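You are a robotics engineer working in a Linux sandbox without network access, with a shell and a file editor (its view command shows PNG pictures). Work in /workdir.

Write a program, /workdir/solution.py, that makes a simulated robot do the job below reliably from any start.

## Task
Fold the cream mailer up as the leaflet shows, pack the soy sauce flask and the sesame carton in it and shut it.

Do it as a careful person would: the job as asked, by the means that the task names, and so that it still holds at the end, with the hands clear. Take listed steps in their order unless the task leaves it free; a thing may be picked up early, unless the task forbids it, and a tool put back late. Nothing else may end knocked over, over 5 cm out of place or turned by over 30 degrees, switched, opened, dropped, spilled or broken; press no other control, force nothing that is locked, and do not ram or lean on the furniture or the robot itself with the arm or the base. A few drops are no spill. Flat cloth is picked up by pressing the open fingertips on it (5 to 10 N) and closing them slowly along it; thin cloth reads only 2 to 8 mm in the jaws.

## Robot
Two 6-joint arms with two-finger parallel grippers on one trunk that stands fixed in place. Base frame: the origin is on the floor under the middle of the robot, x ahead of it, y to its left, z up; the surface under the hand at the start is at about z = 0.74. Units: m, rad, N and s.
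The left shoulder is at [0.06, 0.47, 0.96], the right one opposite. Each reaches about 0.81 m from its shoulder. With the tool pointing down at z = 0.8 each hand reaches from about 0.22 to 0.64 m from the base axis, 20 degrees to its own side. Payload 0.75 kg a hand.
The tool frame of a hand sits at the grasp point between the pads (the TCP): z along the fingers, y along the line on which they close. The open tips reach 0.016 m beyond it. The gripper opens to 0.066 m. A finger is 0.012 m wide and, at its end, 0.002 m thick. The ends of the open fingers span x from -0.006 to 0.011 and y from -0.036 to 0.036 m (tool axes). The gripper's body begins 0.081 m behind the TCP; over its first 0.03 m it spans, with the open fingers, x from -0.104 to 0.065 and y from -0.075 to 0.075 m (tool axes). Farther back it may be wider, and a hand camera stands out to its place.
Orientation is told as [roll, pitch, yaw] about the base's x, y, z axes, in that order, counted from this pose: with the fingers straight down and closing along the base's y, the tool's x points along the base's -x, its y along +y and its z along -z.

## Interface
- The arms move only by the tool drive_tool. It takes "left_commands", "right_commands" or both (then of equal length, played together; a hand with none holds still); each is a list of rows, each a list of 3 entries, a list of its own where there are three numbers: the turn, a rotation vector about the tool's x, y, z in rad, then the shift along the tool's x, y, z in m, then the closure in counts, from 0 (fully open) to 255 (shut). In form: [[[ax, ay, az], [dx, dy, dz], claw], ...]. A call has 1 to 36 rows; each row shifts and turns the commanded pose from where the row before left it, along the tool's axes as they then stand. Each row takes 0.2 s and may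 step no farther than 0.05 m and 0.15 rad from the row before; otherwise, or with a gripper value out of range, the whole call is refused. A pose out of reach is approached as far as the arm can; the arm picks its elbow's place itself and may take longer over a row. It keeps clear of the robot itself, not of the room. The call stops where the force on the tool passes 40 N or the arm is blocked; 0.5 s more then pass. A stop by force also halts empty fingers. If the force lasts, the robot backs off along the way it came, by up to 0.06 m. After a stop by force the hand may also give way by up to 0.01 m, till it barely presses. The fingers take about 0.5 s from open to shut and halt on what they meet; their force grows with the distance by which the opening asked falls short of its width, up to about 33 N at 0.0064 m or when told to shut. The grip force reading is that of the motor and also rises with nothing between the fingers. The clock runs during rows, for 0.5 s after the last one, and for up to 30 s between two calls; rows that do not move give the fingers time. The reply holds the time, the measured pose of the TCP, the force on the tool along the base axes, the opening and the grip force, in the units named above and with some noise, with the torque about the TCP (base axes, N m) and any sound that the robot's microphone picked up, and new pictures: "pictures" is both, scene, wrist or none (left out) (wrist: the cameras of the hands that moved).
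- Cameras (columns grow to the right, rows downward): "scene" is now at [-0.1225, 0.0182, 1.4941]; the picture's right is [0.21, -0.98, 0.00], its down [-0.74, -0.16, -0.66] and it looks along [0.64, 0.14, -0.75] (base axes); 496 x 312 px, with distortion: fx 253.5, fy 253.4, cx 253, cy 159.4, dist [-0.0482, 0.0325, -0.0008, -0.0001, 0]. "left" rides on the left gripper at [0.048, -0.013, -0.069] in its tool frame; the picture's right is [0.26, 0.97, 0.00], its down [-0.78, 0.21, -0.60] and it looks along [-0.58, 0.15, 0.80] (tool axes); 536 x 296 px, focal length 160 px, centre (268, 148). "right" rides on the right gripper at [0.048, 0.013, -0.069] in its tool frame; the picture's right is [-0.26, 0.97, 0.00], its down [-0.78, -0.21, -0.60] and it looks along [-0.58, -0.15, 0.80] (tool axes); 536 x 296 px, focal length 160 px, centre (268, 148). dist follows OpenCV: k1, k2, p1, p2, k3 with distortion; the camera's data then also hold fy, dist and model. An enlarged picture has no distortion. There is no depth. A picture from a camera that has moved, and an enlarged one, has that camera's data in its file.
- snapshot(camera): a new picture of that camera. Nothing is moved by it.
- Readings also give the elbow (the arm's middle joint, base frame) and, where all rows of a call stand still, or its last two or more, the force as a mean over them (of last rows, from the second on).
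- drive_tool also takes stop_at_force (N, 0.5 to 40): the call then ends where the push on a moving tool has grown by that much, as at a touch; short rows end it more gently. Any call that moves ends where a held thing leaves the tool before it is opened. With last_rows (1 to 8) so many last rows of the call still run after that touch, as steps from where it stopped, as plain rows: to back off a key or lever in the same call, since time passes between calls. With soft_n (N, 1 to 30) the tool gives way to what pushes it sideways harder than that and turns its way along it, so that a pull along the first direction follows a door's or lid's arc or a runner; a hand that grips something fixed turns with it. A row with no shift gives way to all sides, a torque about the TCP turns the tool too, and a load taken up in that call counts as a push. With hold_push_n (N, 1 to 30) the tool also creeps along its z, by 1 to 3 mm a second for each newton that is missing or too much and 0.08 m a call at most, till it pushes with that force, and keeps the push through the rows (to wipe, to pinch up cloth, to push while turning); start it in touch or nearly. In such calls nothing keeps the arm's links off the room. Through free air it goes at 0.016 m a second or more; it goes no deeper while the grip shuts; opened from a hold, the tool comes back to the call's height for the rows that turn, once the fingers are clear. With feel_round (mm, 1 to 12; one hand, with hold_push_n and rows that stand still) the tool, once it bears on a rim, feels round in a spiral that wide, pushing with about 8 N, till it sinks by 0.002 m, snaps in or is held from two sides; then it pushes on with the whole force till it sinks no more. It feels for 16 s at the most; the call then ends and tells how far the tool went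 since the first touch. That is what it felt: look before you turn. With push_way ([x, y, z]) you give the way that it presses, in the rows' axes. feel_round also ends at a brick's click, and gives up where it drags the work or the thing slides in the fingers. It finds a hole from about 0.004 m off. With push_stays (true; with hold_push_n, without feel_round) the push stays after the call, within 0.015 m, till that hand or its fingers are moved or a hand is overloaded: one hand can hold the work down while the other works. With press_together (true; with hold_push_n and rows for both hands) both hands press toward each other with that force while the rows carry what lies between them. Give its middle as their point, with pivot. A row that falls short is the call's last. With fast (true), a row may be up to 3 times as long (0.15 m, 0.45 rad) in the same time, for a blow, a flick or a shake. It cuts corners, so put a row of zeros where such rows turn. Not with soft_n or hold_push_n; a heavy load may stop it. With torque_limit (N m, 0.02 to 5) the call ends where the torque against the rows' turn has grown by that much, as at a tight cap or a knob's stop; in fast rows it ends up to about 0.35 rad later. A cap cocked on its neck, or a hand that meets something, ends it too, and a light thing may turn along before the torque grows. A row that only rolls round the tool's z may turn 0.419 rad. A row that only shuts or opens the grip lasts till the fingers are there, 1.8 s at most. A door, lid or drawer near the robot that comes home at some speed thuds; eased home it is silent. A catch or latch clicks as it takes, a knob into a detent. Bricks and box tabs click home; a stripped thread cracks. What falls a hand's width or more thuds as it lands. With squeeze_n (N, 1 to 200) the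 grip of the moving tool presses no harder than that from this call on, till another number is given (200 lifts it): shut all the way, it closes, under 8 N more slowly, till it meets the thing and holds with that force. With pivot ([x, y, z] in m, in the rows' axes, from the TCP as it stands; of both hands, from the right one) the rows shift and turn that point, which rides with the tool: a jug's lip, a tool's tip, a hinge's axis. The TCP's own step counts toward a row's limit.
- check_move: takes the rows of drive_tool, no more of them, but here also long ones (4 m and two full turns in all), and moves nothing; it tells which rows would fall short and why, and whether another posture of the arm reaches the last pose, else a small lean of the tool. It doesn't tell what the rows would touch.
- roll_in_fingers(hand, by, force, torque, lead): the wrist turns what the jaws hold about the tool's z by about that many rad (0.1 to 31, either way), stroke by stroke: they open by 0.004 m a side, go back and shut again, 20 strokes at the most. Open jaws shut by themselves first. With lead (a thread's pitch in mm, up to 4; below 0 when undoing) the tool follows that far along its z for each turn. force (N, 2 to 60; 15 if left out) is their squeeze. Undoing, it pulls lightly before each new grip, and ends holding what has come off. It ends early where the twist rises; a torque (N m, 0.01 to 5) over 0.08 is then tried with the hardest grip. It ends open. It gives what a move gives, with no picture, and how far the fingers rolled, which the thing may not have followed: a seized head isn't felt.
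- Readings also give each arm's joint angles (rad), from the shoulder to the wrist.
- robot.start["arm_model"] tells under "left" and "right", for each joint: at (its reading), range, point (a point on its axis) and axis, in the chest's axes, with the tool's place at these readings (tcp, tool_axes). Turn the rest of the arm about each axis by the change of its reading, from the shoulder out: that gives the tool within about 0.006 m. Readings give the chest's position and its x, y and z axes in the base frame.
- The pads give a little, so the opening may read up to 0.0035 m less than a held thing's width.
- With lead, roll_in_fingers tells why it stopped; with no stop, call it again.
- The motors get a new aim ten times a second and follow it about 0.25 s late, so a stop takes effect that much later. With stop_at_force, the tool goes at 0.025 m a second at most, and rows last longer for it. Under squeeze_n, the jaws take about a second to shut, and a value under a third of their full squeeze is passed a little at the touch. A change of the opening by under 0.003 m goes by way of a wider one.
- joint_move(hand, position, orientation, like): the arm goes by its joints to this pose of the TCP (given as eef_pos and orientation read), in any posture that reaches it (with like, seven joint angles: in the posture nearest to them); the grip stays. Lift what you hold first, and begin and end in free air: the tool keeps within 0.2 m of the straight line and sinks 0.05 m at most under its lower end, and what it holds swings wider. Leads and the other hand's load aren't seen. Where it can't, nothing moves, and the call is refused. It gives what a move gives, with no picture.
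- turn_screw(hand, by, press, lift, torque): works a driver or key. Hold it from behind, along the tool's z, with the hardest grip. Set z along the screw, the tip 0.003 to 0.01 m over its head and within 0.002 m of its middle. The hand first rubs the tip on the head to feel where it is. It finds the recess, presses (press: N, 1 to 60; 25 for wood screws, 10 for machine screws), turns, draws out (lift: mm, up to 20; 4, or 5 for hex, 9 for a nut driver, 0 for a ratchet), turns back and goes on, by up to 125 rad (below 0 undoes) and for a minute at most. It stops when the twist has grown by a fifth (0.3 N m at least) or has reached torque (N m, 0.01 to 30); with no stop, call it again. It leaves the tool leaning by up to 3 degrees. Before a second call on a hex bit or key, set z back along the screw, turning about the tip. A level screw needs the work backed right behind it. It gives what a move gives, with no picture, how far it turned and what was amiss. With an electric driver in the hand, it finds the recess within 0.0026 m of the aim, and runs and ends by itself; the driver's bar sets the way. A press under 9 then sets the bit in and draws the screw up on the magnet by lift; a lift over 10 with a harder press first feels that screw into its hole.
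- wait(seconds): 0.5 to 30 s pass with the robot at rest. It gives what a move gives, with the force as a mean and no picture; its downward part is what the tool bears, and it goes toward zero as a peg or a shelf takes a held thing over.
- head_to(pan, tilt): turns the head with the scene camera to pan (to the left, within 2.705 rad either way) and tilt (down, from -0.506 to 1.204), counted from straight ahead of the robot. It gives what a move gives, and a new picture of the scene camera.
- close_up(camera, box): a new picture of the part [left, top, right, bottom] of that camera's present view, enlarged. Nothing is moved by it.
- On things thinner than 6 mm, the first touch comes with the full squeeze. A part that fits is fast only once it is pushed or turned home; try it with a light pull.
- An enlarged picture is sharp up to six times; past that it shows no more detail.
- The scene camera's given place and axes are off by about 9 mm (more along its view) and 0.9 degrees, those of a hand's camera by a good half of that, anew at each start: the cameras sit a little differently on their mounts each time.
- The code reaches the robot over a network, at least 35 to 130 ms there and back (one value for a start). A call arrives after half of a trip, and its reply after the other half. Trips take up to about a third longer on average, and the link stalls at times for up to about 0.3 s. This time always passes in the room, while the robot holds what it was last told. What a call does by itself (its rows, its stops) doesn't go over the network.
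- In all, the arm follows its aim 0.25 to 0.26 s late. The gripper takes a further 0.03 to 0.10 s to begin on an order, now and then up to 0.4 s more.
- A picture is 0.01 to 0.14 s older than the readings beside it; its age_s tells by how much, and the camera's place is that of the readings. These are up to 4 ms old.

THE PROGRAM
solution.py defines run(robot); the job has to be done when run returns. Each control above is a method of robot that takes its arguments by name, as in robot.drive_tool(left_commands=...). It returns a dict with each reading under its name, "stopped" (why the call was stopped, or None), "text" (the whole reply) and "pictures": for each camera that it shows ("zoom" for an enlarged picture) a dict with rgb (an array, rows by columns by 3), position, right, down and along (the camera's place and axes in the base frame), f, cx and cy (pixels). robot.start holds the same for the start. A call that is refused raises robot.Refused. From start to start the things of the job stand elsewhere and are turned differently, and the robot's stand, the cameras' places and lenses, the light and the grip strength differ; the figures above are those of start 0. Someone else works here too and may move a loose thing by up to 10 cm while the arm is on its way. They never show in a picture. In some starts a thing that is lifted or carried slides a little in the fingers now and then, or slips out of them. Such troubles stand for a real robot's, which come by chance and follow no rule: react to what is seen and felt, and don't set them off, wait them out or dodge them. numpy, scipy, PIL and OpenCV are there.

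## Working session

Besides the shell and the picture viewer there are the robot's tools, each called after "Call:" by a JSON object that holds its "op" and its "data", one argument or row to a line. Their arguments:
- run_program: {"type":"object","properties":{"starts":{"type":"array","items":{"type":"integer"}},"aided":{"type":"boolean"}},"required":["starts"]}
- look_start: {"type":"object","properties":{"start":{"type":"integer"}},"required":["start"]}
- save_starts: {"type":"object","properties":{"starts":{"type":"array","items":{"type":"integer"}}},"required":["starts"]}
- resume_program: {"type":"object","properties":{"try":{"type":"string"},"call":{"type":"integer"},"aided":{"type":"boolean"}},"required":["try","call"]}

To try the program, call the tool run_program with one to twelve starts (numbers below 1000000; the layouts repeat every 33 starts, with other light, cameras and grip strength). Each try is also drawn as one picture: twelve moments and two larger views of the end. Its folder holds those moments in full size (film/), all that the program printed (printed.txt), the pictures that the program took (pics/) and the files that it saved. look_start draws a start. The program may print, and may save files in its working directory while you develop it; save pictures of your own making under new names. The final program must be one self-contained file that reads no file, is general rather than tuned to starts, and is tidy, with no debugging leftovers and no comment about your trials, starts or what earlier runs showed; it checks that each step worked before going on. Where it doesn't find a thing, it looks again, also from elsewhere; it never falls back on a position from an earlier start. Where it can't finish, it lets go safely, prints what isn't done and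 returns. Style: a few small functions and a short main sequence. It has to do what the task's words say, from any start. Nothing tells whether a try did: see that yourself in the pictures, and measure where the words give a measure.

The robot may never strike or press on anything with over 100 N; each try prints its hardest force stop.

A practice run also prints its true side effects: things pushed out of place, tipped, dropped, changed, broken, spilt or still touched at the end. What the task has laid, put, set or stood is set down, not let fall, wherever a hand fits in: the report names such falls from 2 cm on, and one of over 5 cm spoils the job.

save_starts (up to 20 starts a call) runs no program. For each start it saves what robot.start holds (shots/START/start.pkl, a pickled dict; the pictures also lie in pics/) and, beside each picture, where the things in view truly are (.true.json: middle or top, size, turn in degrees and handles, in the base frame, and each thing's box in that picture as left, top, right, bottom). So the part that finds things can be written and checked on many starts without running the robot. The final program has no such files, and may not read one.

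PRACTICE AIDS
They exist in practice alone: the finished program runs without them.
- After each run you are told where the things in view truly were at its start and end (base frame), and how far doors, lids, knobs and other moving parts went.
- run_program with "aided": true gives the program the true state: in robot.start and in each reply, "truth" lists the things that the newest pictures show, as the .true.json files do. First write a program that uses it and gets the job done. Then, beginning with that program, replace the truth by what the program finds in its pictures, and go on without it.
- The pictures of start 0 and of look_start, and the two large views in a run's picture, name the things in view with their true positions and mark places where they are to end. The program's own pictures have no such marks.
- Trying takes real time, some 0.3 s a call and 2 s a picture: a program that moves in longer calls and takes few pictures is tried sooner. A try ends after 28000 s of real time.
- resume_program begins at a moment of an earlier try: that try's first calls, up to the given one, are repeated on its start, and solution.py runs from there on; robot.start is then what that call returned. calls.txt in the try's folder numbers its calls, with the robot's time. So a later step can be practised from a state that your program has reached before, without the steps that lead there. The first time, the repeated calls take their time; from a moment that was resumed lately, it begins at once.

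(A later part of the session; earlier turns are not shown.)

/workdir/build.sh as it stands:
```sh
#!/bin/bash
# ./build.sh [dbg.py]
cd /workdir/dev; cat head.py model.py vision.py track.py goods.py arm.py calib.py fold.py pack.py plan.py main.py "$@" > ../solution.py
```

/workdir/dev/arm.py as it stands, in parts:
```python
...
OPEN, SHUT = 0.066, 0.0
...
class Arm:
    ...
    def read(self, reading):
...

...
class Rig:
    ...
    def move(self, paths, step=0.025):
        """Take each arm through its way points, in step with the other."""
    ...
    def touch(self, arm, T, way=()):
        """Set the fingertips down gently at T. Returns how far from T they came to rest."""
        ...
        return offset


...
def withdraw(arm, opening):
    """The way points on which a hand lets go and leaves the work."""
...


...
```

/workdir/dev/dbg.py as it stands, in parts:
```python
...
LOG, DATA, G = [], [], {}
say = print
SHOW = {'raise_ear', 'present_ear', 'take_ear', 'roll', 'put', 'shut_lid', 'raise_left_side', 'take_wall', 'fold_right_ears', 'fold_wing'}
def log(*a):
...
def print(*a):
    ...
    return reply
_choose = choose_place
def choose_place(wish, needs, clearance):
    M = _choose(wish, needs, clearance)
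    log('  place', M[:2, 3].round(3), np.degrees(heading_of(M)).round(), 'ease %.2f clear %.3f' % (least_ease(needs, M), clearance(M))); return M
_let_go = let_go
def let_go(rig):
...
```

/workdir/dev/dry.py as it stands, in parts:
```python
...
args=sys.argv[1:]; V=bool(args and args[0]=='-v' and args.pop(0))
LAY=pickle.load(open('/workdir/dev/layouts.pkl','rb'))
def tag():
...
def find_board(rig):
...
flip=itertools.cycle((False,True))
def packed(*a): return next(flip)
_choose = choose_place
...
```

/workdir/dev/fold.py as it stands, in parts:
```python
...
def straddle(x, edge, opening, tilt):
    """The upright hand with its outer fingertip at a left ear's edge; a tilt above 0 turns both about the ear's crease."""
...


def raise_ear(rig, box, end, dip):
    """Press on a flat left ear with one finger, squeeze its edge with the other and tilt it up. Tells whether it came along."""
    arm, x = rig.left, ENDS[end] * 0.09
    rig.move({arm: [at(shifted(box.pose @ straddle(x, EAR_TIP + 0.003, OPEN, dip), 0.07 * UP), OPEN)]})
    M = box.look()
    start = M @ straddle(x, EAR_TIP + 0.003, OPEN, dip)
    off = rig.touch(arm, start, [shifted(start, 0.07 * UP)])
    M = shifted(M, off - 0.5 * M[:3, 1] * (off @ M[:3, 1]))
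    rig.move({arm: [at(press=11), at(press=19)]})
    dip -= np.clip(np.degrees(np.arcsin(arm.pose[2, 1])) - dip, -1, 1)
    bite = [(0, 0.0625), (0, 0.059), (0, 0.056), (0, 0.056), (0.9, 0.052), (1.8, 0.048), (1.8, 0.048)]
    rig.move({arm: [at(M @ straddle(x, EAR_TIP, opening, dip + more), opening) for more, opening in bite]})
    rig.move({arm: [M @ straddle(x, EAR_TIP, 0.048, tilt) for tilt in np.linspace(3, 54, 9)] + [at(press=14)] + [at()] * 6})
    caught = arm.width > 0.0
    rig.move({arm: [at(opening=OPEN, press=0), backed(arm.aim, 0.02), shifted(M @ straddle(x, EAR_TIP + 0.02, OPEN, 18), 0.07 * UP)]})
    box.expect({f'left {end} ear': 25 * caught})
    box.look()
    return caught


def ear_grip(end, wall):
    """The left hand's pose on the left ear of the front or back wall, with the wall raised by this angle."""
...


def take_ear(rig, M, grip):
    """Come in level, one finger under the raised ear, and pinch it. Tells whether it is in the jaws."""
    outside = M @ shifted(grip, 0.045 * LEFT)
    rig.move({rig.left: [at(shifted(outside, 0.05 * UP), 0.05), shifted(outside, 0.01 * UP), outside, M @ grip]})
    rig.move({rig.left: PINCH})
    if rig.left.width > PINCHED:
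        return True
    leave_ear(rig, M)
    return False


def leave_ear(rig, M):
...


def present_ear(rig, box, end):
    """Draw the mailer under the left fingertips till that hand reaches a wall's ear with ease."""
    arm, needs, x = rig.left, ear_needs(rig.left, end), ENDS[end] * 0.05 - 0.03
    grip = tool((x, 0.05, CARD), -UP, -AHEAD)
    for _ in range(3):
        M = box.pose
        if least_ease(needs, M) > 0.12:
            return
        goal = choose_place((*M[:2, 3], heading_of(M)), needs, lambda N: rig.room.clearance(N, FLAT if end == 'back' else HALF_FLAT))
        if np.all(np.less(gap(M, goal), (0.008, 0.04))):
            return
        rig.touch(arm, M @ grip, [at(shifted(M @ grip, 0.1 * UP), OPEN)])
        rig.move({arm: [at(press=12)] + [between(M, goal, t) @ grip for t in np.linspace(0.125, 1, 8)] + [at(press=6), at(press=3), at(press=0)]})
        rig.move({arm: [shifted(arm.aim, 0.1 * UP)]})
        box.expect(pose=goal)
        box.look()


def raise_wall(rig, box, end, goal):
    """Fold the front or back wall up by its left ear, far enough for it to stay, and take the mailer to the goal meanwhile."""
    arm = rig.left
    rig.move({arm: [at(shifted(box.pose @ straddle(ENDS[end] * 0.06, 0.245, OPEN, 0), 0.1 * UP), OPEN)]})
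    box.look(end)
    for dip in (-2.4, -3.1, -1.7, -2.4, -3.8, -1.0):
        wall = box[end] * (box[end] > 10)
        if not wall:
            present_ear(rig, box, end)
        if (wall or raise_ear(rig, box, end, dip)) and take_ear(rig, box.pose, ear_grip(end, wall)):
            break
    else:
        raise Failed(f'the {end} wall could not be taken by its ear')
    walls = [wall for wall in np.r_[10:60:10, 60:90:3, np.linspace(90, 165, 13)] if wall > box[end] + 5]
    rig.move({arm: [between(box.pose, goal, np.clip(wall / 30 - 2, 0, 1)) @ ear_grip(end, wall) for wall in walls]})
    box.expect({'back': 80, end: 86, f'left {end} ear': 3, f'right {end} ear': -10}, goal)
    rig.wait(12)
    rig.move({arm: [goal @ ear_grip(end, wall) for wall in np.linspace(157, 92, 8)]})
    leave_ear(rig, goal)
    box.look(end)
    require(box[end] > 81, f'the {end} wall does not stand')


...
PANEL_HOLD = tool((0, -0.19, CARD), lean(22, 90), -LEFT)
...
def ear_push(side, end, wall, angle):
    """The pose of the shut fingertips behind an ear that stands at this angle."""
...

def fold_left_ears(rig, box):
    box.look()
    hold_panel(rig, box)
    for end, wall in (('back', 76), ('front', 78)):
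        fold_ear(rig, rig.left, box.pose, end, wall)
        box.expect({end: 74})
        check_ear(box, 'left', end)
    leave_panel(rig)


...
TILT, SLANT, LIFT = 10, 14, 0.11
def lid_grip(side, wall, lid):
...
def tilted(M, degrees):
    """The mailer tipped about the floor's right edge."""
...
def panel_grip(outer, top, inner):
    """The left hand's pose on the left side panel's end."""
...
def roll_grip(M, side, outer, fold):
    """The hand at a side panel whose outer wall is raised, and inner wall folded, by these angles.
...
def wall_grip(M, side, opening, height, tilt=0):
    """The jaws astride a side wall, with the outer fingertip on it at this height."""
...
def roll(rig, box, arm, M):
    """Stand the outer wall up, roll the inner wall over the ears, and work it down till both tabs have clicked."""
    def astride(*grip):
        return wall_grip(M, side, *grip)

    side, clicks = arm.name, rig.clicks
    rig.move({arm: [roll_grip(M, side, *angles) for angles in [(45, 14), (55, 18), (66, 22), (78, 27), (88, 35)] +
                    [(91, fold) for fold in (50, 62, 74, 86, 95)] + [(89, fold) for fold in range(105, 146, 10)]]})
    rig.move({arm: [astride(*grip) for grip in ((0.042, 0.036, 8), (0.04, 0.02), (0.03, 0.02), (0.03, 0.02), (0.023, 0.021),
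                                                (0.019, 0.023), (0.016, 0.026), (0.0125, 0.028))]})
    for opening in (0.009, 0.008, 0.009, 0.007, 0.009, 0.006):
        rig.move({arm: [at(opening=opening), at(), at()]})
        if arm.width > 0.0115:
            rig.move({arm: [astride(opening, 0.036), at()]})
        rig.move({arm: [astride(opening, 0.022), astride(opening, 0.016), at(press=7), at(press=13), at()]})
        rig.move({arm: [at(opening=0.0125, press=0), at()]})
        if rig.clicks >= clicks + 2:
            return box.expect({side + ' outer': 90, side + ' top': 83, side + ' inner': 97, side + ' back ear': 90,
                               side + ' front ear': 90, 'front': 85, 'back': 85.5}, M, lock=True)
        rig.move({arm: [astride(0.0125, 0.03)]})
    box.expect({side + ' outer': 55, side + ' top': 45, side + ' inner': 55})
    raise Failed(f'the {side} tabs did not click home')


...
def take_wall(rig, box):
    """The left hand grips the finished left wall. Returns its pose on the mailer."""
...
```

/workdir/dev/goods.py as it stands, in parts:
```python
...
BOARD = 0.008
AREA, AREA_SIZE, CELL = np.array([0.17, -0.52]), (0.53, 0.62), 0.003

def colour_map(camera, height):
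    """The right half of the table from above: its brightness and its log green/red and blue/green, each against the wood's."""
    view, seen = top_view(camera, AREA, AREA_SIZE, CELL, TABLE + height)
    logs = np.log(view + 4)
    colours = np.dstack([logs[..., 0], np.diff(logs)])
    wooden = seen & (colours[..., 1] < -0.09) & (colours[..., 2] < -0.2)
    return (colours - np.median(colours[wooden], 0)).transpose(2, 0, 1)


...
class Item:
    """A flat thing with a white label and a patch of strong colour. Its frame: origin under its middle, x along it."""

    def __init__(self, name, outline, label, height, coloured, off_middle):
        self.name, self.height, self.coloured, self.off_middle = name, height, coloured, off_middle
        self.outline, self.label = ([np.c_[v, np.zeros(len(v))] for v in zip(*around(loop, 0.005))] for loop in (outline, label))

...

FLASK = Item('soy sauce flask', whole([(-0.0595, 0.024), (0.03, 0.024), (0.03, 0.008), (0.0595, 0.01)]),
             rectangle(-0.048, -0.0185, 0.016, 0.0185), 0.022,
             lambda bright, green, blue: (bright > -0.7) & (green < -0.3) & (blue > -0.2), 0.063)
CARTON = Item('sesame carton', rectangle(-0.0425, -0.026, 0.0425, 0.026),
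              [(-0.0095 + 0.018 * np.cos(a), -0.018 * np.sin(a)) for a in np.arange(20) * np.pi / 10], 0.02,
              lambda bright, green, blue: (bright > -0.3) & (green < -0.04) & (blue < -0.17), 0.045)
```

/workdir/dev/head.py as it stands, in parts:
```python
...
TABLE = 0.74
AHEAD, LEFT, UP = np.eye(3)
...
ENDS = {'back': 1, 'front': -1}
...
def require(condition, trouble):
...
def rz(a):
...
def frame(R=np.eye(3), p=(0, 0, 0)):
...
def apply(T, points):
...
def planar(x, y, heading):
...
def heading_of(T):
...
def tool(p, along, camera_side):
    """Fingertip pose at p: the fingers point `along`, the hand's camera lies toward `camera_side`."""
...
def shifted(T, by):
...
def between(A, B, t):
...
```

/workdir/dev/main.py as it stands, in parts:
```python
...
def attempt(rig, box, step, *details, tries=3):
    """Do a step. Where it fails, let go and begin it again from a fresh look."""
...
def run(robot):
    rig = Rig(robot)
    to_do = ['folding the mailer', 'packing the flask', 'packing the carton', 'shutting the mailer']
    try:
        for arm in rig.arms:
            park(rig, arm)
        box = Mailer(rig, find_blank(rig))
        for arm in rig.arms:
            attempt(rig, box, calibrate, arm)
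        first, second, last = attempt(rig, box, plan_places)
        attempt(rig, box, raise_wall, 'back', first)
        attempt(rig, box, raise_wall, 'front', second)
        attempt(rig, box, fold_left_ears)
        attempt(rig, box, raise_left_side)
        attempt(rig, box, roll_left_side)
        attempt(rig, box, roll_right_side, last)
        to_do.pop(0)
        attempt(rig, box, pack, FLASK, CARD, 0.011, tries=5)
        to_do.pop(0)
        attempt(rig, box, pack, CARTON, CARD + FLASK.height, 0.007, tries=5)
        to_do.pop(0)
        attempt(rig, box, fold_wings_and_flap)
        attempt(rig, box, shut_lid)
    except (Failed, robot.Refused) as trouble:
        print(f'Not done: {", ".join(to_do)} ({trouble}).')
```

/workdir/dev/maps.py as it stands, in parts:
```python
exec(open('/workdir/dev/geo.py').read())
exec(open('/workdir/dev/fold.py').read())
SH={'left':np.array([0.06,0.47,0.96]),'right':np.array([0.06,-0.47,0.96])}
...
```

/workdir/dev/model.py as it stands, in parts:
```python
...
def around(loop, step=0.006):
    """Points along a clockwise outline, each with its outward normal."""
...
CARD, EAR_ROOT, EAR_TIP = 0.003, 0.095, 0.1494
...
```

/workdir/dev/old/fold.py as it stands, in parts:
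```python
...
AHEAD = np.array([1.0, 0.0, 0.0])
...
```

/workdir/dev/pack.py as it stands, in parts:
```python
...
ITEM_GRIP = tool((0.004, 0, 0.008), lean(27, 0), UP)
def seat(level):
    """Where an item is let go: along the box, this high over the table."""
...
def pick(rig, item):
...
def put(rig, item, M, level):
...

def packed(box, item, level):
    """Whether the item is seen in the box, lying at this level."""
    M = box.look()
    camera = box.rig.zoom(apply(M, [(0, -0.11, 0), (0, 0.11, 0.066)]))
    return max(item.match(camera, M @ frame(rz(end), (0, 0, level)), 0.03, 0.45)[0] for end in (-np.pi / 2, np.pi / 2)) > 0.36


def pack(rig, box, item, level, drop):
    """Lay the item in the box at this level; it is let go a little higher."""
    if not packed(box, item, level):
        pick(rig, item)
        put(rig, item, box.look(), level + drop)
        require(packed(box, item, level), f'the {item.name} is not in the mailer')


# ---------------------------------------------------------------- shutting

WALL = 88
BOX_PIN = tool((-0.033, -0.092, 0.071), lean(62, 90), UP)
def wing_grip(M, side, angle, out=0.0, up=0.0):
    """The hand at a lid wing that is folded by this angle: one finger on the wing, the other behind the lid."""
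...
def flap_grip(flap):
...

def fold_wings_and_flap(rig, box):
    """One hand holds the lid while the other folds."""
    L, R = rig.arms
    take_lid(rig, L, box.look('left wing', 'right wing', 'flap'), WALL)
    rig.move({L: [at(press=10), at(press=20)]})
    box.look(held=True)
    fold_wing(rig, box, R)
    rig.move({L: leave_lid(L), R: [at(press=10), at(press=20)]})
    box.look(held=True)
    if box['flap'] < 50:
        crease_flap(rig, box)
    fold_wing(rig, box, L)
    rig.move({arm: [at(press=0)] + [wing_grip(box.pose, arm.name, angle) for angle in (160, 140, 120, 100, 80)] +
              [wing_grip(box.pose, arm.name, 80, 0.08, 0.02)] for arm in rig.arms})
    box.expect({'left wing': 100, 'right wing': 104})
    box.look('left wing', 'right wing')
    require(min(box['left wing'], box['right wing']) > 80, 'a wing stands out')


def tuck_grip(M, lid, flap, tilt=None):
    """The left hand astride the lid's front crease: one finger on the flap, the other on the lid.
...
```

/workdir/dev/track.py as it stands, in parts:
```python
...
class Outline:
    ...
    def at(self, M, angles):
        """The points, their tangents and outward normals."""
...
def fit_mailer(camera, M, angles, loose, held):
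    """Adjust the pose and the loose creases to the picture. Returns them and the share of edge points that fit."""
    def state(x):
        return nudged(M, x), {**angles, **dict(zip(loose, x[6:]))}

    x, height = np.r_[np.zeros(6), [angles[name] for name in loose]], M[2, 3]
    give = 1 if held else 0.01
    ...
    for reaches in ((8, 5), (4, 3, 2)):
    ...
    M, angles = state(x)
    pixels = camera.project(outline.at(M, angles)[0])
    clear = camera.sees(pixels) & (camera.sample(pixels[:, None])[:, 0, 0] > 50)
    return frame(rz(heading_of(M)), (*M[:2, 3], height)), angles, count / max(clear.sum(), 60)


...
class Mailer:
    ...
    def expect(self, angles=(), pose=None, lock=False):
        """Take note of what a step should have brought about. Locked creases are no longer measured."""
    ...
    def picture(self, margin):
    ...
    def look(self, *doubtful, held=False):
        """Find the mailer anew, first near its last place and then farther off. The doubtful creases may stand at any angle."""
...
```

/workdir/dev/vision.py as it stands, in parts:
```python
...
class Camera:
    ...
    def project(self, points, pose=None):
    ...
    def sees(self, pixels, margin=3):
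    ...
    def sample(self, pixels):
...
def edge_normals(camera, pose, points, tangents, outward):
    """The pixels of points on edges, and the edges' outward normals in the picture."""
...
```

View /tmp/a.png

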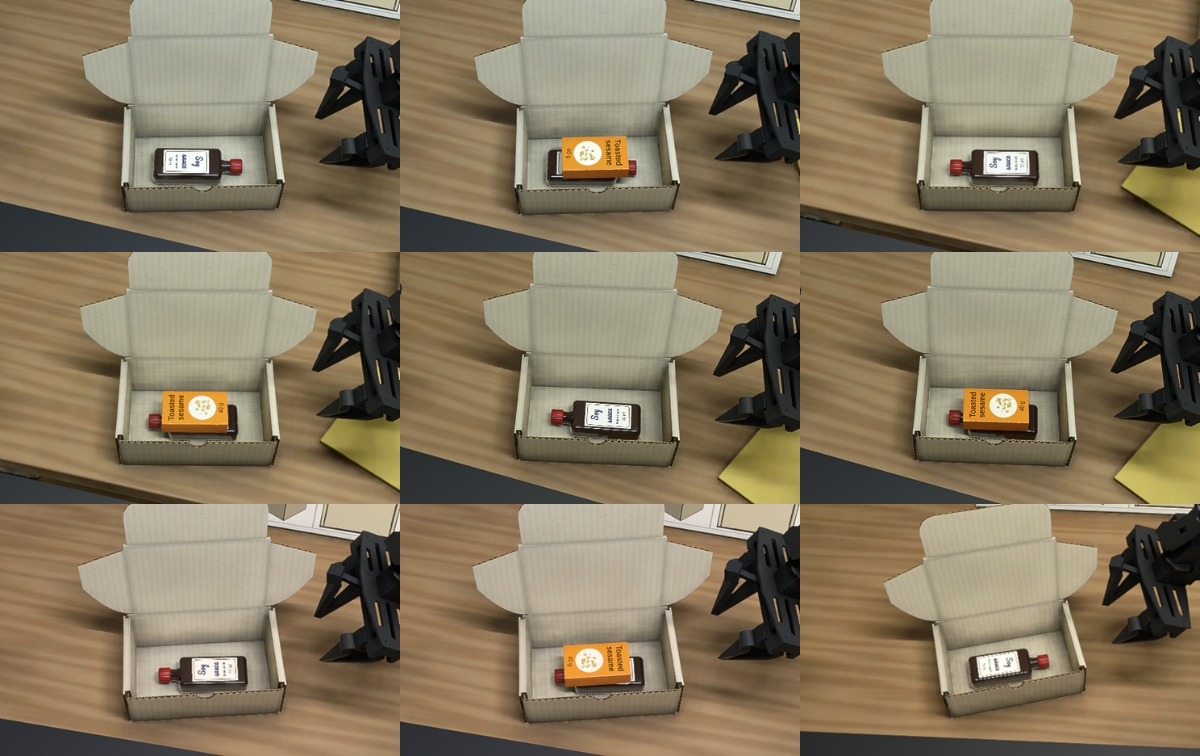

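```bash
cd /workdir; cat > dev/plan.py <<'E'

# ---------------------------------------------------------------- where to work

# What the mailer covers as it is folded: strips that reach so far to the front, the back and the right.
BOX = [(-0.06, 0.06, 0.11)]
WALLS_UP = [(-0.065, 0.065, 0.24)]
HALF_FLAT = WALLS_UP + [(-0.125, 0, 0.15)]
FLAT = HALF_FLAT + [(0, 0.22, 0.15), (0, 0.3, 0.085)]


class Room:
    """The part of the table known to be free: as near and as far as the blank lay, and beside the board with the goods."""

    def __init__(self, blank, board):
        self.near, self.far = apply(blank, [(-0.145, 0, 0), (0.32, 0, 0)])[:, 0]
        self.board = np.array([(*point, TABLE) for point, _ in around(board, 0.01)])

    def clearance(self, M, strips):
        x, y, _ = apply(np.linalg.inv(M), self.board).T
        return min(min(np.max([front - x, x - back, -right - y], 0).min(), M[0, 3] + front * M[0, 0] - self.near,
                       self.far - M[0, 3] - back * M[0, 0]) for front, back, right in strips)


class Stage:
    """A part of the job: the poses on the mailer that the arms must reach, what the mailer covers, and where it is best done."""

    def __init__(self, room, needs, strips, best=None):
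        self.room, self.needs, self.strips = room, needs, strips
        self.place = best and self.better(planar(*best))

    def ease(self, M):
        return min(arm.ease(M @ T) for arm, T in self.needs)

    def cost(self, M):
        return 10 * max(0.2 - self.ease(M), 0) ** 2 + 150 * max(0.02 - self.room.clearance(M, self.strips), 0) ** 2

    def better(self, M, pivot=(0, 0, 0), freedom=(1, 1, 1)):
        """A pose near M that is in easy reach and clear, come to by shifts (x, y) and a turn about the pivot, as far as these are free."""
        def moved(x):
            return M @ frame(rz(3 * x[2]), (x[0], x[1], 0) + pivot - rz(3 * x[2]) @ pivot)

        best, pivot = np.zeros(3), np.array(pivot)
        for step, count in ((0.03, 3), (0.015, 1), (0.008, 1), (0.004, 1)):
            grid = itertools.product(*(range(-count * free, count * free + 1) for free in freedom))
            best = min((best + step * np.array(d) for d in grid), key=lambda x: self.cost(moved(x)) + np.linalg.norm(x * (1, 1, 0.4)))
        return moved(best)


def swing_needs(arm, end, walls):
    return [(arm, ear_grip(end, wall)) for wall in walls]


def ear_needs(arm, end):
    return ([(arm, straddle(ENDS[end] * 0.09, EAR_TIP, 0.05, tilt)) for tilt in (0, 54)] +
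            [(arm, shifted(ear_grip(end, 0), (0, 0.045, z))) for z in (0, 0.05)] + swing_needs(arm, end, (0, 30, 60)))


def side_needs(arm, height):
    ears = [shifted(ear_push(arm.name, end, 80, angle), height * UP) for end in ENDS for angle in (-28, 70, 155)]
    rolls = [roll_grip(np.eye(4), arm.name, *angles)[0] for angles in ((34, 14), (91, 50), (89, 145))]
    return [(arm, T) for T in ears + rolls + [wall_grip(np.eye(4), arm.name, 0.04, 0.02)[0]]]


def plan_stages(rig, box):
    L, R, here = *rig.arms, np.eye(4)
    room = Room(box.pose, find_board(rig))
    left = (swing_needs(L, 'front', (90, 165)) + side_needs(L, 0) + [(L, panel_grip(outer, 0, 20)) for outer in (10, 90)] +
            [(R, tilted(here, tilt) @ lid_grip('right', wall, -12)) for tilt, wall in ((0, 76), (TILT, 90), (0, 104))] + [(R, PANEL_HOLD)])
    rest = ([(R, shifted(seat(z) @ ITEM_GRIP, -0.018 * AHEAD)) for z in (0.014, 0.1)] + [(R, BOX_PIN)] +
            [(arm, wing_grip(here, arm.name, angle)[0]) for arm in rig.arms for angle in (-35, 175)] +
            [(L, flap_grip(angle)) for angle in (0, 130)] + [(L, tuck_grip(here, *angles)[0]) for angles in ((-4, 45), (51, 112), (92, 90, -5))])
    return (Stage(room, ear_needs(L, 'back'), FLAT),
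            Stage(room, swing_needs(L, 'back', (90, 165)) + ear_needs(L, 'front'), HALF_FLAT, (0.43, 0.18, -0.26)),
            Stage(room, left, WALLS_UP, (0.39, 0.18, -0.23)),
            Stage(room, side_needs(R, LIFT) + rest, BOX, (0.355, 0.115, 0.23)),
            Stage(room, rest, BOX))
E
python3 - <<'E'
s=open('/workdir/dev/fold.py').read()
a=s.index('def present_ear'); b=s.index("    walls = [wall for")
s=s[:a]+'''def draw_blank(rig, box, stage):
    """Till the mailer lies well for this stage, draw it along with the left fingertips pressed on its left side panel."""
    arm, grip = rig.left, tool((-0.02, 0.21, CARD), -UP, -AHEAD)
    for _ in range(4):
        M = box.pose
        goal = M if stage.ease(M) > 0.12 else stage.better(M, (0.06, -0.06, 0), (0, 1, 1))
        if stage.cost(M) - stage.cost(goal) < 0.05:
            return
        rig.touch(arm, M @ grip, [at(shifted(M @ grip, 0.1 * UP), SHUT)])
        rig.move({arm: [at(press=8)] + [between(M, goal, t) @ grip for t in np.linspace(0.125, 1, 8)] + [at(press=3), at(press=0)]})
        rig.move({arm: [shifted(arm.aim, 0.1 * UP)]})
        box.expect(pose=goal)
        box.look()


def take_wall_by_ear(rig, box, end, stage):
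    """The ear is tried for after it came up, and after every second time that it did not seem to."""
    if box[end] > 10:
        return take_ear(rig, box, ear_grip(end, box[end]))
    for count, dip in enumerate((-2.4, -3.1, -1.7, -2.4, -3.8, -1.0)):
        draw_blank(rig, box, stage)
        if (raise_ear(rig, box, end, dip) or count % 2) and take_ear(rig, box, ear_grip(end, 0)):
            return True
    return False


def raise_wall(rig, box, end, stage, goal):
    """Fold the front or back wall up by its left ear, far enough for it to stay, and take the mailer to the goal meanwhile."""
    arm = rig.left
    box.look(end)
    require(take_wall_by_ear(rig, box, end, stage), f'the {end} wall could not be taken by its ear')
'''+s[b:]
s=s.replace("caught = arm.width > 0.0\n","caught = arm.width > 0.0483\n")
s=s.replace('''def take_ear(rig, M, grip):''','''def take_ear(rig, box, grip):''').replace('''    outside = M @ shifted(grip, 0.045 * LEFT)
''','''    M = box.pose
    outside = M @ shifted(grip, 0.045 * LEFT)
''').replace('''    leave_ear(rig, M)
    return False''','''    leave_ear(rig, M)
    box.look()
    return False''')
s=s.replace('''def fold_left_ears(rig, box):
    box.look()
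''','''def fold_left_ears(rig, box, stage):
    box.look()
    draw_blank(rig, box, stage)
''')
s=s.replace('''            return box.expect({side + ' outer': 90, side + ' top': 83, side + ' inner': 97, side + ' back ear': 90,
                               side + ' front ear': 90, 'front': 85, 'back': 85.5}, M, lock=True)
''','''            box.expect({side + ' outer': 90, side + ' top': 83, side + ' inner': 97, side + ' back ear': 90, side + ' front ear': 90}, lock=True)
            return box.expect({'front': 85, 'back': 85.5}, M)
''')
s+='''

def bring_box(rig, box, stage):
    """Unless the open box stands well for this stage, slide it there by its left wall."""
    if stage.ease(box.look()) < 0.05:
        hold = take_wall(rig, box)
        goal = stage.better(box.pose)
        rig.move({rig.left: [between(box.pose, goal, t) @ hold for t in np.linspace(0.2, 1, 5)]})
        rig.move({rig.left: withdraw(rig.left, 0.03)})
        box.expect(pose=goal)
'''
open('/workdir/dev/fold.py','w').write(s)

s=open('/workdir/dev/track.py').read()
s=s.replace('''    pixels = camera.project(outline.at(M, angles)[0])
    clear = camera.sees(pixels) & (camera.sample(pixels[:, None])[:, 0, 0] > 50)
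''','''    pixels, normals = edge_normals(camera, camera.pose, *outline.at(M, angles))
    clear = camera.sees(pixels) & (camera.sample(np.stack([pixels - 2 * normals, pixels + 2 * normals], 1))[..., 0].min(1) > 45)
''')
open('/workdir/dev/track.py','w').write(s)

s=open('/workdir/dev/goods.py').read()
s=s.replace('''AREA, AREA_SIZE, CELL = np.array([0.17, -0.52]), (0.53, 0.62), 0.003''','''AREA, AREA_SIZE, CELL = np.array([0.17, -0.55]), (0.58, 0.85), 0.003''')
s=s.replace('"""The right half of the table from above:','"""The table from above:')
s=s.replace('''    def __init__(self, name, outline, label, height, coloured, off_middle):
        self.name, self.height, self.coloured, self.off_middle = name, height, coloured, off_middle''','''    def __init__(self, name, outline, label, height, coloured, off_middle, unlike_card):
        self.name, self.height, self.coloured, self.off_middle, self.unlike_card = name, height, coloured, off_middle, unlike_card''')
s=s.replace('''FLASK = Item(''','''def red(bright, green, blue):
    return (bright > -0.7) & (green < -0.3) & (blue > -0.2)


def orange(bright, green, blue):
    return (bright > -0.3) & (green < -0.04) & (blue < -0.17)


def dark(bright, green, blue):
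    return bright < -0.8


FLASK = Item(''')
s=s.replace('''0.022,
             lambda bright, green, blue: (bright > -0.7) & (green < -0.3) & (blue > -0.2), 0.063)''','0.022, red, 0.063, dark)')
s=s.replace('''0.02,
              lambda bright, green, blue: (bright > -0.3) & (green < -0.04) & (blue < -0.17), 0.045)''','0.02, orange, 0.045, orange)')
open('/workdir/dev/goods.py','w').write(s)

s=open('/workdir/dev/pack.py').read()
a=s.index('def packed'); b=s.index('# ---------------------------------------------------------------- shutting')
s=s[:a]+'''def packed(box, item, level):
    """Whether at least 8 square centimetres of the item show inside the box."""
    M = box.look()
    cells = np.argwhere(item.unlike_card(*colour_map(box.picture(0), level + item.height)))
    points = apply(np.linalg.inv(M), np.c_[AREA + CELL * cells, np.full(len(cells), TABLE)])
    return np.all(np.abs(points[:, :2]) < (0.05, 0.085), 1).sum() * CELL ** 2 > 0.0008


def pack(rig, box, stage, item, level, drop):
    """Lay the item in the box at this level; it is let go a little higher."""
    bring_box(rig, box, stage)
    if not packed(box, item, level):
        pick(rig, item)
        put(rig, item, box.look(), level + drop)
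        require(packed(box, item, level), f'the {item.name} is not in the mailer')


'''+s[b:]
s=s.replace('''def fold_wings_and_flap(rig, box):
    """One hand holds the lid while the other folds."""
    L, R = rig.arms
''','''def fold_wings_and_flap(rig, box, stage):
    """One hand holds the lid while the other folds."""
    L, R = rig.arms
    if box['left wing'] < 20:
        bring_box(rig, box, stage)
''')
open('/workdir/dev/pack.py','w').write(s)

s=open('/workdir/dev/main.py').read()
a=s.index("        first, second, last ="); b=s.index("        attempt(rig, box, shut_lid)")
s=s[:a]+'''        back, front, left, right, rest = attempt(rig, box, plan_stages)
        attempt(rig, box, raise_wall, 'back', back, front.place)
        attempt(rig, box, raise_wall, 'front', front, left.place)
        attempt(rig, box, fold_left_ears, left)
        attempt(rig, box, raise_left_side)
        attempt(rig, box, roll_left_side)
        attempt(rig, box, roll_right_side, right.place)
        to_do.pop(0)
        attempt(rig, box, pack, rest, FLASK, CARD, 0.011, tries=5)
        to_do.pop(0)
        attempt(rig, box, pack, rest, CARTON, CARD + FLASK.height, 0.007, tries=5)
        to_do.pop(0)
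        attempt(rig, box, fold_wings_and_flap, rest)
'''+s[b:]
open('/workdir/dev/main.py','w').write(s)

for f,pre in (('dry.py',"    print('  %d,%d,%d e%.2f c%d' % (*1000*M[:2, 3], np.degrees(heading_of(M)), self.ease(M), 1000*self.room.clearance(M,self.strips)),end=''); return M\n"),
              ('dbg.py',"    log('  place', M[:2, 3].round(3), np.degrees(heading_of(M)).round(), 'ease %.2f clear %.3f' % (self.ease(M), self.room.clearance(M, self.strips)), 'from %.2f' % self.ease(a[0])); return M\n")):
    s=open('/workdir/dev/'+f).read()
    a=s.index('_choose = choose_place'); b=s.index('return M\n',a)+9
    s=s[:a]+"_better = Stage.better\ndef better(self, *a):\n    M = _better(self, *a)\n"+pre+"Stage.better = better\n"+s[b:]
    open('/workdir/dev/'+f,'w').write(s)
E
sed -i "s/'present_ear'/'draw_blank'/" dev/dbg.py
export OMP_NUM_THREADS=1; ./build.sh; (time python3 dev/dry.py 0 1 5 6 7 9 2>&1 | grep -v "near.*shut_lid" | cut -c1-220 ) > /tmp/o1 2>&1 & python3 dev/dry.py 13 14 15 18 8 19 2>&1 | grep -v "near.*shut_lid"| cut -c1-220; wait; cat /tmp/o1
```

```text
== 13  430,180,-14 e0.34 c78  390,180,-13 e0.21 c73  355,115,13 e0.19 c80  332,249,-4 e0.16 c-7  grip tilt 0 e0.66  grip tilt 0 e0.53  time 418
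== 14  430,180,-14 e0.34 c81  390,180,-13 e0.21 c105  355,115,13 e0.19 c158  271,137,-14 e0.18 c12  grip tilt 0 e0.73  grip tilt 0 e0.56  time 420
== 15  430,180,-14 e0.34 c101  390,180,-13 e0.21 c93  355,115,13 e0.19 c105  grip tilt 0 e0.60  grip tilt 0 e0.65  time 413
!! platform raise_wall left
== 18  451,243,-16 e0.25 c16  377,259,-19 e0.13 c7  323,134,8 e0.19 c15  328,266,-3 e0.18 c8!! fast joint roll right [62. 38. 94. 31. 15. 30.]
  grip tilt 0 e0.51  grip tilt -7 e0.45  time 414
== 8  430,180,-14 e0.34 c122  390,180,-13 e0.21 c139  355,115,13 e0.19 c110  329,143,4 e0.18 c18  grip tilt 0 e0.73  grip tilt 0 e0.55  time 420
== 19  430,180,-14 e0.34 c42  390,180,-13 e0.21 c34  355,115,13 e0.19 c112  grip tilt 0 e0.60  grip tilt 0 e0.57  time 410
== 0  430,180,-14 e0.34 c26  390,180,-13 e0.21 c22  355,115,13 e0.19 c44  363,142,39 e0.19 c15  grip tilt 0 e0.55  grip tilt 0 e0.64  time 416
!! platform draw_blank left
!! platform raise_wall left
== 1  430,180,-14 e0.34 c92  390,180,-13 e0.21 c109  355,115,13 e0.19 c79  358,172,3 e0.17 c16  grip tilt 0 e0.66  grip tilt 0 e0.67  time 418
== 5  413,191,-27 e0.22 c17  372,203,-16 e0.19 c16  355,115,13 e0.19 c40  grip tilt 0 e0.48  grip tilt 0 e0.71  time 418
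== 6  430,180,-14 e0.34 c24  390,183,-13 e0.20 c17  355,115,13 e0.19 c50  grip tilt 0 e0.75  grip tilt 0 e0.82  time 412
!! near soy sauce flask roll
== 7  430,180,-14 e0.34 c126  390,180,-13 e0.21 c121  355,115,13 e0.19 c114  315,224,-7 e0.18 c9  grip tilt 0 e0.87  grip tilt 0 e0.85  time 423
== 9  477,182,-14 e0.20 c15  415,174,-13 e0.16 c11  408,85,11 e0.17 c8  451,296,40 e0.18 c16  grip tilt 11 e0.36  grip tilt 0 e0.56  time 416

real	0m47.876s
user	0m47.232s
sys	0m0.124s
```

```bash
cd /workdir; sed -i 's/np.linalg.norm(x \* (1, 1, 0.4))/np.linalg.norm(x * (1, 1, 0.9))/' dev/plan.py; export OMP_NUM_THREADS=1; ./build.sh; python3 dev/dry.py 0 9 13 18 2>&1 | grep -v "near.*shut_lid"| cut -c1-200; sed -i "s/^SHOW = .*/SHOW = {'draw_blank', 'roll', 'put', 'shut_lid', 'take_wall', 'fold_right_ears', 'bring_box'}/" dev/dbg.py; cat >> dev/dbg.py <<'E'
_raise_ear = raise_ear
def raise_ear(rig, box, end, dip):
    r = _raise_ear(rig, box, end, dip); log('  bite', dip, r, '%.1f' % (1000 * [d[7] for d in DATA if d[0] == 'left'][-2])); return r
E
./build.sh dbg.py
```

```text
== 0  430,180,-14 e0.34 c26  390,180,-13 e0.21 c22  355,115,13 e0.19 c44  366,148,32 e0.17 c10  grip tilt 0 e0.55  grip tilt 0 e0.64  time 414
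!! platform draw_blank left
== 9  477,182,-14 e0.20 c15  415,174,-13 e0.16 c11  408,85,11 e0.17 c8  457,304,30 e0.15 c9  grip tilt 11 e0.36  grip tilt 0 e0.56  time 415
== 13  430,180,-14 e0.34 c78  390,180,-13 e0.21 c73  355,115,13 e0.19 c80  332,249,-4 e0.16 c-7  grip tilt 0 e0.66  grip tilt 0 e0.53  time 418
== 18  451,243,-16 e0.25 c16  377,259,-19 e0.13 c7  323,134,11 e0.18 c14  329,266,-4 e0.17 c9  grip tilt 0 e0.51  grip tilt -7 e0.45  time 414
```

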